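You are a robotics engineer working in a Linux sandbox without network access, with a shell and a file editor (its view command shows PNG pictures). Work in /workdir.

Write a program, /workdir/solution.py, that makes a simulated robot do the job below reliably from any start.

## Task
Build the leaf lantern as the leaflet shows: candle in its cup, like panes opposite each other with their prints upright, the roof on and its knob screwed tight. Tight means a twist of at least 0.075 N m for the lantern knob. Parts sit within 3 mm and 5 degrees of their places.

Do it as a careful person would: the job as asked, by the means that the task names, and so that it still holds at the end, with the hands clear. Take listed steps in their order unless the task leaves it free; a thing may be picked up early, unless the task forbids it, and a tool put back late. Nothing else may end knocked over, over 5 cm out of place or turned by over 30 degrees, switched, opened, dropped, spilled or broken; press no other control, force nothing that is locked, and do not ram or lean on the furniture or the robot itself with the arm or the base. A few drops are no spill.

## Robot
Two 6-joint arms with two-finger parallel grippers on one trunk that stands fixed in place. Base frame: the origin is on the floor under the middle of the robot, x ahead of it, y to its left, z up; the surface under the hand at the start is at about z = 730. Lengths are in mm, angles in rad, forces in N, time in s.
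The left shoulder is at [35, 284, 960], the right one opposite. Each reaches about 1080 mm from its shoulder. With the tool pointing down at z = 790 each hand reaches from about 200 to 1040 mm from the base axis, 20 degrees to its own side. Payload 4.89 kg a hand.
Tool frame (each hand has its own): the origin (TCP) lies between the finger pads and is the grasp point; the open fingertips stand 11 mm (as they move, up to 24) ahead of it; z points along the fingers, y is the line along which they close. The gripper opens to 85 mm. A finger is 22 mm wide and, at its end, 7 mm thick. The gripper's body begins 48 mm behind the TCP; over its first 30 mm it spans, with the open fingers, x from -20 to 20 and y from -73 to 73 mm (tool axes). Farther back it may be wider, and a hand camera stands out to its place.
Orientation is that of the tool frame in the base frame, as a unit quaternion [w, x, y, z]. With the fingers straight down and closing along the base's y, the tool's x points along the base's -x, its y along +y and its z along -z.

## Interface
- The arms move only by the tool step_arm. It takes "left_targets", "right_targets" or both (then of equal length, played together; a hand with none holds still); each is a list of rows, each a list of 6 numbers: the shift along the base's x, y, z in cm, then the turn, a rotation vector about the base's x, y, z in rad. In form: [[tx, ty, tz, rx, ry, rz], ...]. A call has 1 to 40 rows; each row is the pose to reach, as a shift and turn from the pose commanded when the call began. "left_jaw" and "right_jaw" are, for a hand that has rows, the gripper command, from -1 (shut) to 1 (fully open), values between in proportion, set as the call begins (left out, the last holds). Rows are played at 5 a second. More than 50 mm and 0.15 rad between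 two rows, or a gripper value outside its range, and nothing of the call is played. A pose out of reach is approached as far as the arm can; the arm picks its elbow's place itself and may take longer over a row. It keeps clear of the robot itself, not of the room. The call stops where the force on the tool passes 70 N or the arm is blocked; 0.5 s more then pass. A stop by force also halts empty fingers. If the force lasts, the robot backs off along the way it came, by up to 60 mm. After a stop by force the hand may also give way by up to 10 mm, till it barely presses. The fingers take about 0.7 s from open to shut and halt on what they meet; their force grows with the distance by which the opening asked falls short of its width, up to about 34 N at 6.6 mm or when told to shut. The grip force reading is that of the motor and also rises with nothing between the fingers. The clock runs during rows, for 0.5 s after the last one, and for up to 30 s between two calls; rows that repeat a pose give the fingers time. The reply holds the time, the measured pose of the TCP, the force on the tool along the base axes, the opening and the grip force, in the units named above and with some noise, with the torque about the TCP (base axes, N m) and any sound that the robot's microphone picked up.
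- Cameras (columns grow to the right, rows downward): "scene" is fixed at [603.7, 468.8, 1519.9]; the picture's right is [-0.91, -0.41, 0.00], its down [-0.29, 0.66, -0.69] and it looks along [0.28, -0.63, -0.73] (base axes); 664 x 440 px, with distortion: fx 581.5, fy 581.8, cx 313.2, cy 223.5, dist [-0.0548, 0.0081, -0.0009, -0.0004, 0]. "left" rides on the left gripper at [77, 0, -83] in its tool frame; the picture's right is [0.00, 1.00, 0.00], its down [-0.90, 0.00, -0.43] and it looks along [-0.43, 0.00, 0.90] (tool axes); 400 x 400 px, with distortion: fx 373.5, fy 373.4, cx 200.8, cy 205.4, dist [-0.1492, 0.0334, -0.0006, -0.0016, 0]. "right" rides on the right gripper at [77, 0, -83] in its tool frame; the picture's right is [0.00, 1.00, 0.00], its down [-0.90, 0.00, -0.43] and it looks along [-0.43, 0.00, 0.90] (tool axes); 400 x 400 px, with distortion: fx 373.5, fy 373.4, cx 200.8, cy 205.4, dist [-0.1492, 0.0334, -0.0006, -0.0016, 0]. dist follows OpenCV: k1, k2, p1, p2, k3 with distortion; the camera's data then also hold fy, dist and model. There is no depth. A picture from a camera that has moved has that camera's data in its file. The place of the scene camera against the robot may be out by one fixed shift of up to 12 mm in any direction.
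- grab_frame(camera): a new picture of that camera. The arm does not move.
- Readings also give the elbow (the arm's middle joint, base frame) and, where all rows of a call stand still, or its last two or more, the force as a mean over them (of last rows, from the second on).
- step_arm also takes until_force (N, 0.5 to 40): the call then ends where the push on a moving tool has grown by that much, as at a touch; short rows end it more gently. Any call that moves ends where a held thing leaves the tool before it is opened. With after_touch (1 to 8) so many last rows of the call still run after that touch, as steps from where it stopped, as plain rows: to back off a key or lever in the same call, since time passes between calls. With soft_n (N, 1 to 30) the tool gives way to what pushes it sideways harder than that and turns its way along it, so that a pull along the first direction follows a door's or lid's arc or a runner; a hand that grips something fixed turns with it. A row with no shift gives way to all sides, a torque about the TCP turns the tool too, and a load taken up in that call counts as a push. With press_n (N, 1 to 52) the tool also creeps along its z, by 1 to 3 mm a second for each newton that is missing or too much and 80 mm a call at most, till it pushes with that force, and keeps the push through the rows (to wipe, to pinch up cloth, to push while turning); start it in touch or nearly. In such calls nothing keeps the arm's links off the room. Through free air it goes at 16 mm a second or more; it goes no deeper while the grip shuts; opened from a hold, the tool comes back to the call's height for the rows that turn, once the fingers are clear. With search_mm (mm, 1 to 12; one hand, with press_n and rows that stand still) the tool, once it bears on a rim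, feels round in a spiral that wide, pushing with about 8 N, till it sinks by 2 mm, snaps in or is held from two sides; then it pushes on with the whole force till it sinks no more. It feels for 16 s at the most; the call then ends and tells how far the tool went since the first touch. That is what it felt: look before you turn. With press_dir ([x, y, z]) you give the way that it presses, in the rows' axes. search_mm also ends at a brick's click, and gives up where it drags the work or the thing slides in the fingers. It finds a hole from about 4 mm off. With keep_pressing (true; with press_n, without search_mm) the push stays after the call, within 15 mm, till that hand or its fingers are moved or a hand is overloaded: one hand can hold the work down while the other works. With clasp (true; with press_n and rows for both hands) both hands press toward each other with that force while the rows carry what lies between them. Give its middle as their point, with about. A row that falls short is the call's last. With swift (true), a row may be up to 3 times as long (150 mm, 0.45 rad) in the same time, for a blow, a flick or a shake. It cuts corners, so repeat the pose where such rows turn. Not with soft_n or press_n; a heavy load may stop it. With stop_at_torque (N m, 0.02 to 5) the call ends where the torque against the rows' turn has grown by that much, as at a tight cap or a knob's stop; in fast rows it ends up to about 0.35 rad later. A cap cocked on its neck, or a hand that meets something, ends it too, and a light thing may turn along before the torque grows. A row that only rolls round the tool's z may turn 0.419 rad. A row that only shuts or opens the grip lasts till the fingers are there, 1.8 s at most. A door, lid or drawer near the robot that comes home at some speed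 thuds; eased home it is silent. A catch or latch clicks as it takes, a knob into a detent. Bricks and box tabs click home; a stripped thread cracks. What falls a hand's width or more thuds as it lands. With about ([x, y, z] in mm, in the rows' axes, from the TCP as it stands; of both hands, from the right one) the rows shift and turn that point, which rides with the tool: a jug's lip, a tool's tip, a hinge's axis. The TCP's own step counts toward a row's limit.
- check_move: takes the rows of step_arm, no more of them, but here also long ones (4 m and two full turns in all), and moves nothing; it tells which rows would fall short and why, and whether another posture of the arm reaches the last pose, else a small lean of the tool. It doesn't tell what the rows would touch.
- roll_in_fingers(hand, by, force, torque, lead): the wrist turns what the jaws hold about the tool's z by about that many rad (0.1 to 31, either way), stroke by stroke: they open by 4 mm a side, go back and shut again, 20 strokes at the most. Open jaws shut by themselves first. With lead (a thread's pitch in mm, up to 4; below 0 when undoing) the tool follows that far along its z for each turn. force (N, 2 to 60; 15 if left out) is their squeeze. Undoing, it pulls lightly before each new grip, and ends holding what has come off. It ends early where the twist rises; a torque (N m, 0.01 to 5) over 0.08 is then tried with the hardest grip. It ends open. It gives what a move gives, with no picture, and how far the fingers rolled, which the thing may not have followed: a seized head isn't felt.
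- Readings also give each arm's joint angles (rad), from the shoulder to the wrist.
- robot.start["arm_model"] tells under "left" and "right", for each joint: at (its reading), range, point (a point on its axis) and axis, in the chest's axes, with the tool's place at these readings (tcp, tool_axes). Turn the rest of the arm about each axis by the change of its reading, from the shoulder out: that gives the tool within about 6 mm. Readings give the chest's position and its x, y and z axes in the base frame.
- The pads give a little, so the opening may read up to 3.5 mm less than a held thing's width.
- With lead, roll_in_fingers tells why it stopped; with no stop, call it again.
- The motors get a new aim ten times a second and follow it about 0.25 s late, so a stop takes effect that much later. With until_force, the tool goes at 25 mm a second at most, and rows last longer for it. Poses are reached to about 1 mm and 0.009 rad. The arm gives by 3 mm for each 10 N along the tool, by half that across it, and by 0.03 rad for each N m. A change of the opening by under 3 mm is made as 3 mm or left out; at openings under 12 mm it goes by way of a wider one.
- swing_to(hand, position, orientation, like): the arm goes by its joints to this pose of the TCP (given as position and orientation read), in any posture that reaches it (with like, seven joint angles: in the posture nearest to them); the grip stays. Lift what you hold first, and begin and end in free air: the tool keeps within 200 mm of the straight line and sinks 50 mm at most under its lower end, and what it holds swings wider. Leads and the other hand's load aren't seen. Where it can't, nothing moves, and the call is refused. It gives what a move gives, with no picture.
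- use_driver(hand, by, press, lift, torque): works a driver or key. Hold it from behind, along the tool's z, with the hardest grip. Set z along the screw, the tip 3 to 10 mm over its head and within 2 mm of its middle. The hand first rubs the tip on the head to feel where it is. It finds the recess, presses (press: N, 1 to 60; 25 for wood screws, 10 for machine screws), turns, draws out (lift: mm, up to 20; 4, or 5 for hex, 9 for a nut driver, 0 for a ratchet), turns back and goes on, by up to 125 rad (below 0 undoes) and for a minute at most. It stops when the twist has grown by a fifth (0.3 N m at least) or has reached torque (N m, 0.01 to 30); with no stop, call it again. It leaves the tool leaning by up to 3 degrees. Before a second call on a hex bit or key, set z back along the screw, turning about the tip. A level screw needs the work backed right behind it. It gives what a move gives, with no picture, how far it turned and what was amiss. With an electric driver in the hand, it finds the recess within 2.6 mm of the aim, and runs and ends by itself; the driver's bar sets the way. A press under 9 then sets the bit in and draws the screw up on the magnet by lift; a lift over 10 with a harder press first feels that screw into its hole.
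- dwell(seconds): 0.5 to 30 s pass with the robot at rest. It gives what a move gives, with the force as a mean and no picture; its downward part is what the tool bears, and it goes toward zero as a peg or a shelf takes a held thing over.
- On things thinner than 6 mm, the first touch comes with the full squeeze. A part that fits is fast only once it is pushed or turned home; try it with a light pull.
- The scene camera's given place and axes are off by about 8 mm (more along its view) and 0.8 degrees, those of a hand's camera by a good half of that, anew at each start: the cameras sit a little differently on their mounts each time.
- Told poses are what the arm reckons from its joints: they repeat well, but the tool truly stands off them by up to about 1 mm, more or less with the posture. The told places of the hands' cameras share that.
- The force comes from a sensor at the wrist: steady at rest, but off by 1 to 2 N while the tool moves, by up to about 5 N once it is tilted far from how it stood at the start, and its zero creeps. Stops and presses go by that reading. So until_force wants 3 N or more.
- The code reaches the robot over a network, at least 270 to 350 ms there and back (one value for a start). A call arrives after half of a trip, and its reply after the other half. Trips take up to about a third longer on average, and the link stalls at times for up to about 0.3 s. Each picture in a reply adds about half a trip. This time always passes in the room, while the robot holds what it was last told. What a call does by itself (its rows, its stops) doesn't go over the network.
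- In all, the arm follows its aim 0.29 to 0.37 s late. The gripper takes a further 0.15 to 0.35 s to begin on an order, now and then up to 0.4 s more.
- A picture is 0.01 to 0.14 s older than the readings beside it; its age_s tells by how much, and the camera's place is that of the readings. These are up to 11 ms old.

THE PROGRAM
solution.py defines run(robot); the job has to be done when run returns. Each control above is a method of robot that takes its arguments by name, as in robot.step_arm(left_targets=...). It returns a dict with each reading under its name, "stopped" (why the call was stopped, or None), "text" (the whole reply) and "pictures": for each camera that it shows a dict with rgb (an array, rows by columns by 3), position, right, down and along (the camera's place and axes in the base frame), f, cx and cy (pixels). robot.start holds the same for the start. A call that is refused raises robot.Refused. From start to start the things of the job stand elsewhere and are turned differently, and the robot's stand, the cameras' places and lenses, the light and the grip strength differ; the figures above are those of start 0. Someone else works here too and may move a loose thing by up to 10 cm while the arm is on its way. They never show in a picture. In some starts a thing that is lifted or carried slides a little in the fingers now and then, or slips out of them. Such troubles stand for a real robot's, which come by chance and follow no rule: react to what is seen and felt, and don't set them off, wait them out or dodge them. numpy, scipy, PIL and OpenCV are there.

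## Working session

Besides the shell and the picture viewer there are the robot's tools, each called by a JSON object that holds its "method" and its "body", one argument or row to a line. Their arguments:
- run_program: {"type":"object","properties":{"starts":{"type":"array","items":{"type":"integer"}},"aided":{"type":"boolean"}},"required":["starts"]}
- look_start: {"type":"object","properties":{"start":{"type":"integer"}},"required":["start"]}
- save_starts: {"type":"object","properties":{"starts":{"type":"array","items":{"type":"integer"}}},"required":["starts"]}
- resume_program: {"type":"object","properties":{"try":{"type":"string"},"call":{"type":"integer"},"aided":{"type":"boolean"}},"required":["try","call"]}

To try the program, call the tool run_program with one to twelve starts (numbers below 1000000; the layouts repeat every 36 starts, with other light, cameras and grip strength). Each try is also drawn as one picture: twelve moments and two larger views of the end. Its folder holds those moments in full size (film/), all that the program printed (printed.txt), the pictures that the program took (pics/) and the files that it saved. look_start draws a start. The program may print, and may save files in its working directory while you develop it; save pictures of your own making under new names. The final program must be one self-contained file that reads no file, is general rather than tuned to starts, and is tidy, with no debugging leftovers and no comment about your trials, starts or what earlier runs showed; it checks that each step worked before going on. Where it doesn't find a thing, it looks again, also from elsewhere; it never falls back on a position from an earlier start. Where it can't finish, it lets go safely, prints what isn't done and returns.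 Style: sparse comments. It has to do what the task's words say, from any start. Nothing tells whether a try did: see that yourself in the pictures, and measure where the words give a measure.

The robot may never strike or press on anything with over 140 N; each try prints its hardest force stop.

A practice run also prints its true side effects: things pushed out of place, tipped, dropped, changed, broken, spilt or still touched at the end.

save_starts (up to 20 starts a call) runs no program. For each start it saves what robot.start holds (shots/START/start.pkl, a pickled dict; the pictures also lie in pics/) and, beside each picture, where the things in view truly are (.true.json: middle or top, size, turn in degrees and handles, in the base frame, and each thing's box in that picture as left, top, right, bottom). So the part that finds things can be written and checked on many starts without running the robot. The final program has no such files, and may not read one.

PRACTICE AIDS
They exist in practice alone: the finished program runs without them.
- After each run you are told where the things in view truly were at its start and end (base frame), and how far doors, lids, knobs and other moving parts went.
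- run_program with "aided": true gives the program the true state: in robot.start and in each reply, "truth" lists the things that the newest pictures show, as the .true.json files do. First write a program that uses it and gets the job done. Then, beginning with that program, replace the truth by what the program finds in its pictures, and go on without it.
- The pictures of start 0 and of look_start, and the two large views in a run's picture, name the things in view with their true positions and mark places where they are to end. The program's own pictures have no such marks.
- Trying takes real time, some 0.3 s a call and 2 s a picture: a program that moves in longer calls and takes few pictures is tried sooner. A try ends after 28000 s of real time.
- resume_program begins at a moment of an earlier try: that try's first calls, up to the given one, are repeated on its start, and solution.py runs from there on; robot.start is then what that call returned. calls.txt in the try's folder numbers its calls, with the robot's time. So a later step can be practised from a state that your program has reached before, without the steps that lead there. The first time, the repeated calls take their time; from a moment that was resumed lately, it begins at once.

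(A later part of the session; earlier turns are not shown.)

View /workdir/v/a.png

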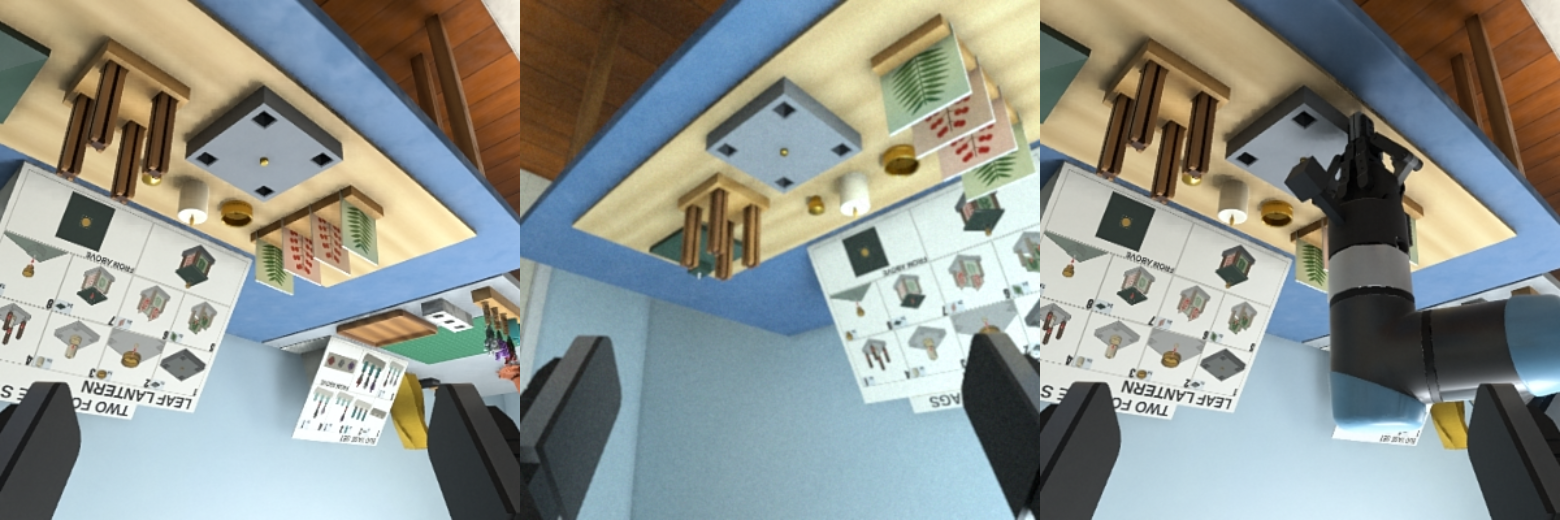

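```bash
cd /workdir && ls && wc -l src/* && cat src/a_core.py src/b_see.py
```

```text
__pycache__
dev.py
geo.py
lg.sh
lib0.py
mk.sh
mont.py
ov.py
pics
runs
shots
solution.py
src
st.py
start0
summ.py
v
   76 src/a_core.py
  377 src/b_see.py
  195 src/c_arm.py
  420 src/d_job.py
   13 src/dev_arm.py
   42 src/dev_collect.py
   13 src/dev_push.py
   49 src/dev_shape.py
    4 src/dev_survey.py
   71 src/z_log.py
 1260 total
"""Builds the leaf lantern: cup, candle, posts, panes, roof and knob, in the leaflet's order."""
import collections
import copy
import functools
import itertools

import cv2
import numpy as np
from scipy.ndimage import gaussian_filter1d, maximum_filter
from scipy.spatial import ConvexHull
from scipy.spatial.transform import Rotation

HANDS = {"right": -1, "left": 1}
UP = np.array([0.0, 0.0, 1.0])
TABLE = 730.0
BOARD = 11.0


class Trouble(Exception):
    """A step did not work."""


# ---------------------------------------------------------------- geometry

def vec(*values):
    return np.array(values, float)


def norm(v):
    return float(np.linalg.norm(v))


def turn(rotvec):
    return Rotation.from_rotvec(rotvec).as_matrix()


def rot_z(degrees):
    c, s = np.cos(np.radians(degrees)), np.sin(np.radians(degrees))
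    return np.array([[c, -s, 0], [s, c, 0], [0, 0, 1]])


def rot_y(degrees):
    c, s = np.cos(np.radians(degrees)), np.sin(np.radians(degrees))
    return np.array([[c, 0, s], [0, 1, 0], [-s, 0, c]])


def wrap(degrees, period=360.0):
    return (degrees + period / 2) % period - period / 2


def heading(v):
    return float(np.degrees(np.arctan2(v[1], v[0])))


def lattice(*ranges):
    return np.array(list(itertools.product(*ranges)), float)


def tool_axes(pose):
    """A pose is (x, y, z, yaw, tilt): fingers down, leaning by tilt away from the camera, then turned by yaw."""
    return rot_z(pose[3]) @ rot_y(-pose[4]) @ np.diag([-1.0, 1.0, -1.0])


def raised(pose, by):
    return pose + vec(0, 0, by, 0, 0)


def tipped(pose, pivot, by):
    new = pose + vec(0, 0, 0, 0, by)
    new[:3] = pivot + tool_axes(new) @ tool_axes(pose).T @ (pose[:3] - pivot)
    return new


def fingertip(width):
    """How far the fingertips stand ahead of the TCP at this opening."""
    return np.sqrt(57.0 ** 2 - (width / 2 - 5.7) ** 2) - 33.0


# ---------------------------------------------------------------- shapes

class Solid:
    """A convex body: its bounding planes and points along its edges."""

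    def __init__(self, corners, keep=None, spacing=2.2, counts=(1, 40), creases=True):
        self.corners = corners = np.array(corners, float)
        hull = ConvexHull(corners)
        self.planes = np.unique(hull.equations.round(5), axis=0)
        rows = []
        for i, k in itertools.product(range(len(hull.simplices)), range(3)):
            a, b = hull.equations[[i, hull.neighbors[i, k]], :3]
            if i < hull.neighbors[i, k] and a @ b < 0.9999:
                p, q = corners[np.delete(hull.simplices[i], k)]
                count = int(np.clip(round(norm(q - p) / spacing), *counts))
                rows += [(p + (q - p) * (j + 0.5) / count, (q - p) / norm(q - p), a, b) for j in range(count)]
        self.edges = np.array([row for row in rows if keep is None or keep(*row[0])]).reshape(-1, 4, 3)
        self.creases = creases

    def outline(self, eye):
        """Points, directions and inward directions of the edges that face the eye."""
        points, along, a, b = self.edges.transpose(1, 0, 2)
        front_a, front_b = ((eye - points) * a).sum(1) > 0, ((eye - points) * b).sum(1) > 0
        rim = front_a != front_b
        seen = rim | (front_a & front_b & ((a * b).sum(1) < 0.5) & self.creases)
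        return points[seen], along[seen], (-(a + b) * rim[:, None])[seen]

    def hides(self, points, eye, margin):
        near = points @ self.planes[:, :3].T + self.planes[:, 3] - margin
        far = self.planes[:, :3] @ eye + self.planes[:, 3] - margin
        share = near / np.where(near == far, 1e-9, near - far)
        enter = np.where(near > 0, np.where(far < 0, share, 9.0), 0.0).max(1)
        return enter < np.where((near <= 0) & (far > 0), share, 1.0).min(1)

    def distance(self, points):
        return (points @ self.planes[:, :3].T + self.planes[:, 3]).max(-1)


def nothing(x, y, z):
    return False


def box(half_x, half_y, low, high, **options):
    return Solid(lattice((-half_x, half_x), (-half_y, half_y), (low, high)), **options)


def lathe(profile, sides=36, **options):
    angles = np.arange(sides) * 2 * np.pi / sides
    return Solid([(r * np.cos(a), r * np.sin(a), z) for r, z in profile for a in angles], creases=False, **options)


def square_stack(profile, **options):
    return Solid([(i * r, j * r, z) for r, z in profile for i in (-1, 1) for j in (-1, 1)], **options)


def post_solids():
    rib = [(1.9, 9, 0), (1.9, 9, 106), (3.4, 8, 110)]
    outer = lambda x, y, z: z > 109.9 or (max(abs(x), abs(y)) > 8.9 and not 0.1 < z < 20 and z < 105.9)
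    ribs = [Solid([(i * a, j * b, z) for *ends, z in rib for a in ends for b in ends], outer, 1.2, (3, 12))
            for i in (-1, 1) for j in (-1, 1)]
    return ribs + [box(5, 5, 0, 110, keep=lambda x, y, z: z > 109.9, spacing=1.2)]


SHAPES = {
    "base": [box(66, 66, 0, 26)],
    "cup": [lathe([(22.8, 0), (23.6, 18.5), (22.2, 20.5)])],
    "candle": [lathe([(18.4, 0), (19.9, 2.3), (19.9, 45), (19.1, 47.8)]), lathe([(3, 47), (3, 63)], 8, keep=nothing)],
    "post": post_solids(),
    "pane": [box(42.2, 1.5, 0, 87.7, counts=(4, 24))],
    "post rack": [box(30, 30, 0, 18, keep=nothing)],
    "pane rack": [box(38, 26, 0, 18, keep=nothing)],
    "roof": [square_stack([(66, 0), (66, 10), (18, 35)]), box(15, 15, 35, 52, keep=lambda x, y, z: z > 40),
             lathe([(3.1, 52), (3.1, 61), (2, 62)], 16, spacing=1.0)],
    "knob": [lathe([(12.4, 12), (12.5, 22.5), (6.9, 26.4)], 12, spacing=1.5), lathe([(7.8, 0), (7.9, 12)], 24, spacing=1.5)],
}
GOLD = np.array([[0.5], [0.5], [-1.5]], np.float32)
TINTS = {"cup": GOLD, "knob": GOLD}
TONES = {
    "board": ((0.0, 0.0, -0.1), (0.08, 0.09, 0.4)),
    "base": ((-0.17, 0.30, -0.22), (0.07, 0.07, 0.4)),
    "roof": ((-0.35, 0.18, -0.66), (0.09, 0.10, 0.4)),
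    "cup": ((0.10, -0.65, -0.3), (0.20, 0.25, 0.9)),
    "knob": ((0.05, -0.55, -0.15), (0.20, 0.25, 0.9)),
    "candle": ((-0.09, 0.19, 0.25), (0.09, 0.09, 0.3)),
    "pane": ((-0.09, 0.19, 0.20), (0.09, 0.09, 0.3)),
    "post": ((0.19, -0.15, -0.95), (0.14, 0.22, 0.45)),
}
SECTIONS = {"base": [25], "roof": [9], "cup": [15], "knob": [18], "candle": [46], "post": [25, 45, 65, 85, 105],
            "pane": [87]}
SYMMETRY = {"base": 90, "roof": 90, "cup": 0, "knob": 30, "candle": 0, "post": 90, "pane": 180}


class Part:
    """A thing with its pose; the origin is the middle of its foot."""

    def __init__(self, kind, pos, axes=None, solids=None):
        self.kind, self.pos = kind, np.array(pos, float)
        self.axes = np.eye(3) if axes is None else axes
        self.solids = solids or SHAPES[kind]

    def world(self, points):
        return self.pos + np.asarray(points) @ self.axes.T

    def local(self, points):
        return (np.asarray(points) - self.pos) @ self.axes

    @property
    def yaw(self):
        return heading(self.axes[:, 0])

    def distance(self, points):
        return np.min([solid.distance(self.local(points)) for solid in self.solids], axis=0)

    def hides(self, points, eye, margin):
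        return np.any([s.hides(self.local(points), self.local(eye), margin) for s in self.solids], axis=0)


def finger_solids(width):
    tip, half = fingertip(width), width / 2
    profile = [(11, half, tip), (11, half + 7, tip), (11, half + 13, tip - 6), (14, half + 20, tip - 36),
               (14, half + 31, tip - 48), (14, half, tip - 48)]
    return [Solid([(i * x, side * y, z) for x, y, z in profile for i in (-1, 1)], keep=nothing)
            for side in (-1, 1)]


# ---------------------------------------------------------------- pictures

def rise(kind, change):
    """How strongly a change of colour speaks for a step onto a part of this kind."""
    if kind in TINTS:
        return (change @ TINTS[kind])[..., 0].clip(0)
    return np.sqrt((change * change).sum(-1))


class View:
    """A picture and its camera; mount holds the camera's measured shift and turn against its told place."""

    def __init__(self, picture, mount, bias):
        self.rgb = picture["rgb"].astype(np.float32)
        u, _, vt = np.linalg.svd(np.array([picture["right"], picture["down"], picture["along"]], float).T)
        self.told, self.told_axes = picture["position"] + bias, u @ vt
        self.focal = vec(picture["f"], picture.get("fy", picture["f"]))
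        self.middle = vec(picture["cx"], picture["cy"])
        self.dist = np.array(picture.get("dist", np.zeros(5)), float)
        self.size = vec(*self.rgb.shape[1::-1])
        self.mount, self.blinds = mount, []

    @property
    def eye(self):
        return self.told + self.told_axes @ self.mount[:3]

    def as_if_from(self, other):
        """This picture with the other's camera: a held part looks the same from both."""
        view = copy.copy(self)
        view.told, view.told_axes, view.blinds = other.told, other.told_axes, other.blinds
        return view

    def sight_axes(self, point):
        """Axes whose z runs from the point to the camera."""
        return Rotation.align_vectors([self.eye - point], [UP])[0].as_matrix()

    def project(self, points):
        c = (points - self.eye) @ self.told_axes @ turn(self.mount[3:])
        x, y = np.moveaxis(np.clip(c[..., :2] / np.maximum(c[..., 2:], 1.0), -1.2, 1.2), -1, 0)
        k1, k2, p1, p2, k3 = self.dist
        r = x * x + y * y
        gain = 1 + r * (k1 + r * (k2 + r * k3))
        bent = x * gain + 2 * p1 * x * y + p2 * (r + 2 * x * x), y * gain + p1 * (r + 2 * y * y) + 2 * p2 * x * y
        return np.stack(bent, -1) * self.focal + self.middle

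    def shows(self, points, others=(), border=5):
        pixels = self.project(points)
        seen = ((pixels > border) & (pixels < self.size - 1 - border)).all(-1)
        for other in [*others, *self.blinds]:
            seen &= ~other.hides(points, self.eye, 1.2)
        return seen

    def sample(self, image, pixels, border=cv2.BORDER_REPLICATE):
        flat = pixels.reshape(-1, 2).astype(np.float32)
        count = len(flat)
        flat = np.pad(flat, ((0, -count % 512 or 512), (0, 0))).reshape(-1, 512, 2)
        values = cv2.remap(image, flat, None, cv2.INTER_LINEAR, borderMode=border)
        return values.reshape(-1, *image.shape[2:])[:count].reshape(*pixels.shape[:-1], *image.shape[2:])

    def plan(self, image, points):
        """The image's values at these points of the room; nothing outside the picture."""
        return self.sample(image, self.project(points), cv2.BORDER_CONSTANT)

    def outline(self, part, scene):
        """The part's visible edge points (in its own frame), their pixels, normals and inward signs."""
        eye, rows = part.local(self.eye), []
        for solid in part.solids:
            edges = np.stack(solid.outline(eye), 1)
            for other in part.solids:
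                if other is not solid:
                    edges = edges[~other.hides(edges[:, 0], eye, -0.1)]
            rows.append(edges)
        edges = np.concatenate(rows)
        edges = edges[self.shows(part.world(edges[:, 0]), [p for p in scene if p is not part])]
        pixels = self.project(part.world(edges[:, 0]))
        along = self.project(part.world(edges[:, 0] + 0.1 * edges[:, 1])) - pixels
        normals = along[:, ::-1] * [1, -1] / np.maximum(np.linalg.norm(along, axis=1), 1e-9)[:, None]
        inward = np.sign(((self.project(part.world(edges[:, 0] + 0.1 * edges[:, 2])) - pixels) * normals).sum(1))
        return edges[:, 0], pixels, normals * np.where(inward < 0, -1, 1)[:, None], inward != 0

    def trace(self, part, scene, reach):
        """Looks across each visible edge of the part for the step in colour that belongs to it."""
        points, pixels, normals, _ = self.outline(part, scene)
        tangents = normals[:, ::-1] * [1, -1]
        steps = np.arange(-reach - 3, reach + 3.01, 0.25)
        spots = pixels[:, None, None] + steps[:, None, None] * normals[:, None, None] \
            + vec(-1.5, -0.5, 0.5, 1.5)[:, None] * tangents[:, None, None]
        slope = rise(part.kind, 4 * gaussian_filter1d(self.sample(self.rgb, spots).mean(2), 2.6, 1, 1))
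        peak = (slope > np.roll(slope, 1, 1)) & (slope >= np.roll(slope, -1, 1)) & (abs(steps) <= reach)
        merit = peak * np.sqrt(slope) * np.exp(-(steps / reach) ** 2)
        best, rows = np.clip(merit.argmax(1), 1, len(steps) - 2), np.arange(len(points))
        a, b, c = (slope[rows, best + k] for k in (-1, 0, 1))
        offsets = steps[best] + 0.125 * np.clip((a - c) / np.minimum(a - 2 * b + c, -1e-6), -1, 1)
        weights = peak[rows, best] * b ** 2 / (b ** 2 + 5.0 ** 2)
        gaps = pixels[:, None] - pixels
        across, along = abs((gaps * normals[:, None]).sum(2)), abs((gaps * tangents[:, None]).sum(2))
        crowded = ((across > 0.7) & (across < 3.5) & (along < 3) & (abs(normals @ normals.T) > 0.95)).any(1)
        return points, pixels + offsets[:, None] * normals, normals, weights * np.where(crowded, 0.2, 1.0)

    def support(self, part, scene):
        """The share of the part's outline that the picture bears out, and how many points tell."""
        points, found, normals, weights = self.trace(part, scene, 2.5)
        miss = abs(((self.project(part.world(points)) - found) * normals).sum(1))
        return float(((miss < 1.2) & (weights > 0.05)).sum() / max(len(points), 1)), len(points)

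    def gradients(self):
        smooth = cv2.GaussianBlur(self.rgb, (0, 0), 0.8)
        return [cv2.Sobel(smooth, -1, *order, scale=1 / 8) for order in ((1, 0), (0, 1))]

    def tones(self):
        """Redness, blueness and lightness, each against the wooden board's."""
        r, g, b = np.log(cv2.GaussianBlur(self.rgb, (0, 0), 0.7) + 8).transpose(2, 0, 1)
        tones = np.stack([r - g, b - g, g], 2)
        wood = (abs(b - g + 0.33) < 0.22) & (abs(r - g - 0.1) < 0.15)
        if not wood.any():
            return tones
        return tones - np.median(tones[wood & (g >= np.median(g[wood]) - 0.2)], 0)

    def likeness(self, kind):
        middle, spread = np.float32(TONES[kind])
        glare = (self.rgb.min(2) > 245) & (kind in ("candle", "pane"))
        return np.maximum(np.exp(-0.5 * (((self.tones - middle) / spread) ** 2).sum(2)), glare)

    def clear(self):
        """1 where the fingers leave the picture free, else 0."""
        mask = np.ones(self.rgb.shape[:2], np.float32)
        for hand in self.blinds:
            for solid in hand.solids:
                cv2.fillConvexPoly(mask, cv2.convexHull(np.int32(self.project(hand.world(solid.corners)))), 0)
        return mask

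    def match(self, part, scene, moves, pivot):
        """For each (shift, turn) of the part, the summed evidence for its outline, and the count of points."""
        points, pixels, normals, _ = (a[::2] for a in self.outline(part, scene))
        points = part.world(points)
        flow = [self.project(points + step) - pixels for step in np.eye(3)]
        flow += [100 * (self.project(points + np.cross(step, points - pivot)) - pixels) for step in np.eye(3) / 100]
        gx, gy = (self.sample(image, pixels + np.tensordot(moves, flow, 1)) for image in self.gradients)
        nx, ny = normals.T[:, :, None].astype(np.float32)
        sideways = gx * ny - gy * nx
        edge = rise(part.kind, gx * nx + gy * ny) - 0.7 * (rise(part.kind, sideways) + rise(part.kind, -sideways)) / 2
        edge = edge.clip(0)
        return (edge / (edge + 8)).sum(1), len(points)


def solve(sights, marks, move, sigma, x, reach):
    """One robust least-squares step on the unknowns x, which move() applies and whose spread is sigma."""
    def misses(values):
        move(values)
        return np.concatenate([((view.project(part.world(points)) - found) * normals).sum(1)
                               for (view, part), (points, found, normals, _) in zip(sights, marks)])

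    weights, miss, change = np.concatenate([mark[3] for mark in marks]), misses(x), np.zeros(len(x))
    slopes = np.array([(misses(x + step) - miss) * 100 for step in np.diag(sigma / 100)]).T
    for softness in reach / vec(2, 3, 4, 4):
        w = weights / (1 + ((miss + slopes @ change) / softness) ** 2)
        change = np.linalg.solve(slopes.T * w @ slopes + np.eye(len(x)), -slopes.T @ (w * miss) - x / sigma)
    move(x + change * sigma)
    return x + change * sigma


def fit(part, views, scene, spans, sigma, frame=np.eye(3), pivot=None):
    """Searches within spans, then lays the part's outline on the pictures' edges; gives the share borne out.

    spans and sigma hold three shifts in mm and three turns in degrees, in the axes of frame.
    """
    start, start_axes = part.pos.copy(), part.axes.copy()
    pivot = start if pivot is None else pivot
    units = np.kron(np.diag([1, np.pi / 180]), frame.T)

    def move(values):
        step = values @ units
        part.pos, part.axes = pivot + step[:3] + turn(step[3:]) @ (start - pivot), turn(step[3:]) @ start_axes

    pixel = min(norm(view.eye - part.pos) / view.focal[0] for view in views)
    size = max(abs(solid.corners).max() for solid in part.solids)
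    steps = 1.5 * pixel * np.repeat([1, np.degrees(1 / size)], 3)
    steps *= max(np.prod(2 * spans / steps + 1) / 12000, 1) ** (1 / max(np.count_nonzero(spans), 1))
    grid = lattice(*(np.arange(-n, n + 1) for n in np.ceil(spans / steps))) * steps
    sums, counts = zip(*(view.match(part, scene, grid @ units, pivot) for view in views))
    merit = sum(sums) / max(sum(counts), 1) - 0.03 * ((grid / np.maximum(spans, 1e-6)) ** 2).sum(1)
    x, sights = grid[merit.argmax()], [(view, part) for view in views]
    for reach in (3.5, 2.5, 2.0):
        move(x)
        x = solve(sights, [view.trace(part, scene, reach) for view in views], move, sigma + 1e-6, x, reach)
    shares, counts = np.transpose([view.support(part, scene) for view in views])
    return float(shares @ counts / max(counts.sum(), 20))


def calibrate(base, views, scene):
    """Finds the camera's mount and the base's pose from pictures of the base taken all round it."""
    marks, mount, start, start_axes = [], views[0].mount, base.pos.copy(), base.axes.copy()
    others = [part for part in scene if part is not base]
    for view in views:
        seen = Part("base", start, start_axes)
        fit(seen, [view], others, vec(12, 12, 14, 0, 0, 3), vec(9, 9, 9, 1, 1, 3), view.sight_axes(start))
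        marks.append(view.trace(seen, others, 2.0))

    def move(values):
        mount[:], base.pos, base.axes = values[:6], start + values[6:9], rot_z(values[9]) @ start_axes

    x = np.r_[mount, np.zeros(4)]
    for reach in (60.0, 15.0, 5.0, 2.0, 2.0):
        x = solve([(view, base) for view in views], marks, move, vec(4, 4, 7, 0.007, 0.007, 0.007, 9, 9, 1.5, 5), x, reach)
    return min(view.support(base, scene)[0] for view in views)


CELL = 1.5
GROUND = np.stack(np.meshgrid(np.arange(520, 1080, CELL), np.arange(-600, 600, CELL), 0.0, indexing="ij"), -1)[:, :, 0]


def agreement(views, kind, z):
    """How well the pictures agree on this kind's colour at each point of a level plane."""
    total = sum(view.plan(np.dstack([np.sqrt(view.likeness(kind)) * view.clear, view.clear]), GROUND + z * UP)
                for view in views)
    return (total[..., 0] / np.maximum(total[..., 1], min(len(views), 2))) ** 2


def board_outline(views, z, inside):
    """The outline of the wooden board that lies under the given point."""
    wood = np.max([agreement([view], "board", z) for view in views], 0) > 0.4
    patches = cv2.findContours(cv2.morphologyEx(np.uint8(wood), cv2.MORPH_OPEN, np.ones((5, 5))),
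                               cv2.RETR_EXTERNAL, cv2.CHAIN_APPROX_SIMPLE)[0]
    if not patches:
        raise Trouble("the board was not found")
    patch = max(patches, key=cv2.contourArea)[:, 0]
    return cv2.convexHull(np.float32([*GROUND[patch[:, 1], patch[:, 0], :2], *inside]))


def sweep(views, model, layers, yaws):
    """Where the pictures show a patch of the model's colour and shape: (score, part) pairs, best first.

    The model stands at x = y = 0; layers are the heights at which its sections are compared.
    """
    plans = [agreement(views, model.kind, z) for z in layers]
    reach = int((max(abs(model.world(solid.corners)[:, :2]).max() for solid in model.solids) * 1.42 + 14) / CELL)
    spots = lattice(*[np.arange(-reach, reach + 1) * CELL] * 2, [0])
    scores = []
    for yaw in yaws:
        gaps = np.array([model.distance(spots @ rot_z(yaw) + z * UP).reshape(2 * reach + 1, -1) for z in layers])
        ring = abs(gaps.min(0) - 9) < 3
        inside = sum(cv2.filter2D(plan, -1, (gap < 0) / (gap < 0).sum()) for plan, gap in zip(plans, gaps))
        scores.append(inside / len(layers) - cv2.filter2D(plans[-1], -1, ring / ring.sum()))
    best, turns = np.max(scores, 0), np.argmax(scores, 0)
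    peaks = sorted(zip(*np.nonzero((best == maximum_filter(best, 15)) & (best > 0.2))), key=lambda k: -best[k])
    return [(best[k], Part(model.kind, GROUND[k] + rot_z(yaws[turns[k]]) @ model.pos,
                           rot_z(yaws[turns[k]]) @ model.axes)) for k in peaks]
```

```bash
cd /workdir && cat src/c_arm.py src/z_log.py mk.sh
```

```text
# ---------------------------------------------------------------- arms

CAMERA_AT = vec(77, 0, -83)
CAMERA_AXES = rot_y(-25.5) @ rot_z(90)


def shell(radius, count=10):
    angles = np.arange(count) * 2 * np.pi / count
    return np.c_[radius * np.cos(angles), radius * np.sin(angles), np.zeros(count)]


BOWL = np.concatenate([shell(np.sin(a), n) - np.cos(a) * UP for a, n in ((0, 1), (0.5, 6), (1.0, 10), (1.5, 12))])
HAND_POINTS = np.concatenate([
    lattice((-20, 0, 20), np.arange(-66, 67, 12), (-62, -80)),
    lattice((-18, 0, 18), np.arange(-36, 37, 12), [-48]),
    lattice((-53, -40), (-17, 0, 17), (-80, -100, -120)),
    lattice((58, 72, 86, 100), (-15, 0, 15), (-77, -97, -117)),
    lattice((30, 45), (-6, 6), [-100]),
    *(shell(radius, 16) - depth * UP for radius, depth in ((38, 90), (40, 115), (40, 140), (45, 165), (45, 190)))])


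class Arm:
    def __init__(self, robot, name):
        self.robot, self.name = robot, name
        model = robot.start["arm_model"][name]
        point = np.array(model["point"]) + robot.start["chest position"]
        side = np.array(model["axis"][1])
        self.shoulder, self.offset = point[0], (point[6] - point[0]) @ side
        self.upper, self.fore = (norm(np.cross(point[b] - point[a], side)) for a, b in ((1, 3), (3, 4)))
        tcp = np.array(model["tcp"]) + robot.start["chest position"]
        self.hand_length, self.wrist_length = (abs((tcp - point[5]) @ model["axis"][k]) for k in (6, 5))
        self.mount, self.bias, self.skew = np.zeros(6), np.zeros(3), np.zeros(6)
        self.pose, self.load, self.hold = np.zeros(5), None, None
        self.read(robot.start)
        self.rebase()

    def read(self, reply):
        self.reply = reply
        w, x, y, z = reply[self.name + "_orientation"]
        self.pos = reply[self.name + "_position"] + self.skew[:3] + self.bias
        self.axes = turn(self.skew[3:]) @ Rotation.from_quat([x, y, z, w]).as_matrix()
        self.force = np.array(reply.get(self.name + "_mean force", reply[self.name + "_contact_force"]), float)
        self.width = reply[self.name + "_grip_width"]
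        yaw = self.pose[3] + wrap(heading(self.axes[:, 1]) - 90.0 - self.pose[3])
        self.pose = np.r_[self.pos, yaw, np.degrees(np.arctan2(-self.axes[2, 0], -self.axes[2, 2]))]
        if self.load:
            self.load.pos, self.load.axes = self.pos + self.axes @ self.hold[0], self.axes @ self.hold[1]

    def rebase(self):
        self.aim = self.pose.copy()
        self.origin = self.pos.copy(), self.axes.copy()

    def take(self, part):
        """Notes how the part now sits in the hand."""
        self.load, self.hold = part, ((part.pos - self.pos) @ self.axes, self.axes.T @ part.axes)

    def look(self):
        """Takes a picture, and keeps the tool's readings in step with the camera's."""
        view = View(self.robot.grab_frame(camera=self.name)["pictures"][self.name], self.mount, self.bias)
        axes = view.told_axes @ CAMERA_AXES.T
        hand = Part("hand", view.told - axes @ CAMERA_AT, axes, finger_solids(self.width))
        self.skew += 0.5 * np.r_[hand.pos - self.pos, Rotation.from_matrix(axes @ self.axes.T).as_rotvec()]
        self.read(self.reply)
        view.blinds = [hand]
        return view

    def links(self, pose):
        """The reach to spare in mm, the arm's heading, and the places of its three wrist joints."""
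        along = tool_axes(pose)[:, 2]
        wrist = pose[:3] - along * self.hand_length
        out = (wrist - self.shoulder)[:2]
        angle = heading(out) - np.degrees(np.arcsin(np.clip(self.offset / norm(out), -1, 1)))
        side = rot_z(angle)[:, 1]
        link = np.cross(along, side)
        inner = wrist - link / norm(link) * self.wrist_length
        joints = np.array([wrist, inner, inner - side * self.offset])
        return self.upper + self.fore - norm(joints[2] - self.shoulder), angle, joints

    def slack(self, pose):
        spare, angle, _ = self.links(pose)
        return spare if abs(pose[3] - angle) < 160 else -100.0

    def body(self, pose, width, load=()):
        """Points on the hand, the wrist and the load (given in the tool's frame) at this pose."""
        tip, half = fingertip(width), width / 2
        steps = ((0, 0), (7, 0), (13, 6), (0, 14), (13, 14), (0, 28), (15, 28), (21, 38), (31, 48))
        fingers = [(x, side * (half + out), tip - back) for out, back in steps for x in (-11, 0, 11) for side in (-1, 1)]
        points = np.concatenate([fingers, HAND_POINTS, np.reshape(load, (-1, 3))])
        joints = self.links(pose)[2]
        joints = np.concatenate([joints, (joints[1:] + joints[:-1]) / 2])
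        return np.concatenate([pose[:3] + points @ tool_axes(pose).T, (joints[:, None] + 62 * BOWL).reshape(-1, 3)])

    def play(self, poses, jaw=None, **options):
        """Runs through the poses; tells why it stopped early, if it did."""
        for chunk in np.array_split(poses, -(-len(poses) // 40)):
            pos, axes = self.origin
            rows = [np.r_[(q[:3] - pos) / 10, Rotation.from_matrix(tool_axes(q) @ axes.T).as_rotvec()].tolist()
                    for q in chunk]
            call = {self.name + "_targets": rows, **options}
            if jaw is not None:
                call[self.name + "_jaw"] = float(np.clip(jaw / 42.5 - 1, -1, 1))
            reply = self.robot.step_arm(**call)
            self.read(reply)
            stop = reply["stopped"] or ("out of reach" if "out of reach" in reply["text"] else None)
            if stop:
                self.rebase()
                return stop
            self.aim, self.origin = chunk[-1].copy(), (chunk[-1, :3].copy(), tool_axes(chunk[-1]))
        return None

    def follow(self, legs, jaw=None, settle=2, **options):
        """Moves the aim along (poses, mm per row) legs, with a short halt between them."""
        poses, last = [], self.aim
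        for leg, step in legs:
            path = np.vstack([last, leg])
            gaps = np.diff(path, axis=0)
            cost = np.maximum(np.linalg.norm(gaps[:, :3], axis=1) / step, np.linalg.norm(gaps[:, 3:], axis=1) / 7)
            cost = np.r_[0, np.cumsum(cost + 1e-6)]
            marks = np.linspace(0, cost[-1], int(np.ceil(cost[-1])) + 1)[1:]
            last = path[-1]
            poses += [*np.transpose([np.interp(marks, cost, column) for column in path.T])] + [last] * (step > 10)
        return self.play(np.array(poses + [last] * settle), jaw, **options)

    def travel(self, legs, **options):
        """Like follow, but from where the tool is measured to be; for free air only."""
        self.rebase()
        return self.follow(legs, **options)

    def grip(self, width):
        return self.play(np.array([self.aim] * 4), width)

    def viewpoint(self, target, distance, yaw, tilt=0.0):
        """A pose within reach from which the camera has the target a little above the picture's middle."""
        for lean in np.arange(tilt, 46, 3):
            pose = vec(0, 0, 0, yaw, lean)
            pose[:3] = target - tool_axes(pose) @ (CAMERA_AT + rot_y(-19.5)[:, 2] * distance)
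            if self.slack(pose) > 15:
                break
        return pose


# ---------------------------------------------------------------- keeping clear

class Terrain:
    """The heights of the things on the table, seen from above."""
    CORNER, SIZE = vec(300, -800), (1000, 1600)

    def __init__(self, parts, floor):
        self.heights, self.grown = np.full(self.SIZE, floor, np.float32), {}
        bodies = [part.world(solid.corners) for part in parts for solid in part.solids]
        for corners in sorted(bodies, key=lambda c: c[:, 2].max()):
            if corners[:, 2].max() > floor:
                outline = cv2.convexHull(np.int32(np.round(corners[:, :2] - self.CORNER))[:, ::-1].copy())
                cv2.fillConvexPoly(self.heights, outline, float(corners[:, 2].max()))

    def lack(self, points, margin):
        """How much higher the points must be to clear all that lies within the margin of them."""
        if margin not in self.grown:
            disc = cv2.getStructuringElement(cv2.MORPH_ELLIPSE, (2 * margin + 1, 2 * margin + 1))
            self.grown[margin] = cv2.dilate(self.heights, disc)
        cells = np.clip(np.round(points[:, :2] - self.CORNER), 0, np.subtract(self.SIZE, 1)).astype(int)
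        return float((self.grown[margin][cells[:, 0], cells[:, 1]] - points[:, 2]).max())

    def room(self, points):
        """The sideways room that the points have on their way straight down, up to 12 mm."""
        return next((margin for margin in (12, 8, 5, 3, 1) if self.lack(points, margin) < -1.5), 0)

    def route(self, arm, start, goal, width, load=()):
        """The lowest way from above one pose to above another that clears everything."""
        count = int(max(norm(goal[:2] - start[:2]) / 12, norm(goal[3:] - start[3:]) / 4, 1)) + 2
        path = np.linspace(start, goal, count)
        need = np.array([q[2] + self.lack(arm.body(q, width, load), 10) + 12 for q in path])
        need = maximum_filter(need, 3)
        need[[0, -1]] = np.maximum(need[[0, -1]], path[[0, -1], 2])
        need = (need - 18 * abs(np.arange(count)[:, None] - np.arange(count))).max(1)
        path[:, 2] = np.minimum(np.maximum.accumulate(need), np.maximum.accumulate(need[::-1])[::-1])
        return path


def bulk(part, hold):
    """Points that fill the box round a held part, in the tool's frame."""
    corners = np.concatenate([solid.corners for solid in part.solids])
    spans = [np.linspace(a, b, int((b - a) / 14) + 2) for a, b in zip(corners.min(0), corners.max(0))]
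    points = lattice(*spans)
    return hold[0] + points[part.distance(part.world(points)) < 10] @ hold[1].T


def pose_for(hold, foot, yaw):
    """The pose at which a held part stands upright with its foot and heading as given."""
    pose = vec(0, 0, 0, 0, np.degrees(np.arctan2(-hold[1][0, 2], -hold[1][2, 2])))
    pose[3] = yaw - heading(tool_axes(pose) @ hold[1][:, 0])
    pose[:3] = foot - tool_axes(pose) @ hold[0]
    return pose


# ---- development logging
import pickle as _pickle, traceback as _tb, re as _re
_LOG = open('log.txt', 'w', buffering=1); _N = [0]; _VIEWS = []
def _r(v, n=1): return np.round(np.asarray(v, float), n).tolist()
def _log(*a): print(*a, file=_LOG)
class _Robot:
    def __init__(s, r): s._r = r; s.start = r.start; s.Refused = r.Refused
    def __getattr__(s, name):
        def call(**k):
            o = getattr(s._r, name)(**k); _N[0] += 1
            if name == 'grab_frame':
                _log(f'  #{_N[0]} pic', k['camera'])
                s.truth = o.get('truth'); return o
            h = 'left' if 'left_targets' in k or k.get('hand') == 'left' else 'right'
            extra = {a: (round(b, 2) if isinstance(b, float) else b) for a, b in k.items() if 'targets' not in a}
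            odd = [l for l in o['text'].splitlines() if 'joints allow' not in l and not _re.match(r'\s*(t|left_|right_|chest)\w*[ :]', l) and l.strip()]
            _log(f"  #{_N[0]} t{o['t']:.0f} {h[0]} n{len(k.get(h + '_targets', []))}", extra or '', _r(o[h + '_position']), 'F', _r(o.get(h + '_mean force', o[h + '_contact_force'])), 'T', _r(o[h + '_torque'], 3), 'w', o[h + '_grip_width'], ' | '.join(odd)[:400])
            return o
        return call
_fit = fit
def fit(part, views, scene, spans, sigma, *a, **k):
    p, ax = part.pos.copy(), part.axes.copy()
    q = _fit(part, views, scene, spans, sigma, *a, **k)
    _log('    fit', part.kind, 'v', [v.n for v in views], 'share %.2f' % q, 'pos', _r(part.pos, 2), 'moved', _r(part.pos - p, 2), 'rot', _r(np.degrees(Rotation.from_matrix(part.axes @ ax.T).as_rotvec()), 2), 'yaw %.1f' % part.yaw, 'lean', _r(np.degrees(part.axes[:2, 2])))
    _FITS.append(dict(views=[v.n for v in views], kind=part.kind, before=(p, ax), after=(part.pos.copy(), part.axes.copy()), share=q, spans=spans, sigma=sigma, a=a, k=k, scene=[(s.kind, s.pos.copy(), s.axes.copy()) for s in scene if s is not part and s.kind in SHAPES]))
    return q
_FITS = []
_look = Arm.look
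def _look2(s):
    v = _look(s); v.n = _N[0]; b = v.blinds[0]
    T = getattr(s.robot, 'truth', None)
    if s.load and T:
        h = max(q.corners[:, 2].max() for q in s.load.solids); c = s.load.world((0, 0, h / 2))
        t = min([t for t in T if s.load.kind in t['name']] or T, key=lambda t: norm(t['centre'] - c))
        _log('    TRUE', t['name'], 'off', _r((t['centre'] - c) @ rot_z(s.pose[3])), 'tilt', t['tilt'], 'mine %.1f' % np.degrees(np.arccos(min(s.load.axes[2, 2], 1))), 'yaw %.1f' % wrap(t['yaw'] - s.load.yaw, 90))
    _VIEWS.append(dict(n=v.n, hand=s.name, width=s.width, tool=(b.pos, b.axes), truth=getattr(s.robot, 'truth', None), load=s.load and s.load.kind, jpg=cv2.imencode('.png', v.rgb.astype(np.uint8))[1], told=v.told.copy(), told_axes=v.told_axes, focal=v.focal, middle=v.middle, dist=v.dist, mount=v.mount.copy(), blinds=v.blinds))
    return v
Arm.look = _look2
_play = Arm.play
def _play2(s, poses, *a, **k):
    o = _play(s, poses, *a, **k)
    if not o: _log('    err', _r(s.pose - s.aim, 2))
    return o
Arm.play = _play2
def _show(x):
    if isinstance(x, Part): return f'{x.kind}@{_r(x.pos)}'
    if isinstance(x, Arm): return x.name
    if isinstance(x, (bool, np.bool_)): return bool(x)
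    if isinstance(x, (np.ndarray, float)): return _r(x, 2)
    if isinstance(x, (tuple, list)): return [_show(y) for y in x]
    return x if isinstance(x, (str, int, type(None))) else '.'
def _trace(name):
    f = getattr(Builder, name)
    def g(s, *a, **k):
        _log('>', name, _show(a))
        o = f(s, *a, **k)
        _log('<', name, _show(o))
        return o
    setattr(Builder, name, g)
for _n in 'find_base calibrate find_kit find_again plan pick check_hold carry insert assemble tighten verify recover'.split():
    if hasattr(Builder, _n): _trace(_n)
_run = run
def run(robot):
    try: _run(_Robot(robot))
    except Exception:
        _log(_tb.format_exc()); print(_tb.format_exc()[-400:])
    finally:
        import resource; _log('MEM', resource.getrusage(0).ru_maxrss // 1000, 'cpu', round(resource.getrusage(0).ru_utime))
        _pickle.dump(dict(fits=_FITS, views={d['n']: dict(d, blinds=[(b.pos, b.axes, [q.corners for q in b.solids]) for b in d['blinds']]) for d in _VIEWS}), open('data.pkl', 'wb'))
#!/bin/bash
cd /workdir
if [ "$1" = final ]; then cat src/[a-y]_*.py > solution.py; else cat src/[a-y]_*.py $1 src/z_log.py > solution.py; fi
python3 -m py_compile solution.py && wc -l solution.py
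```

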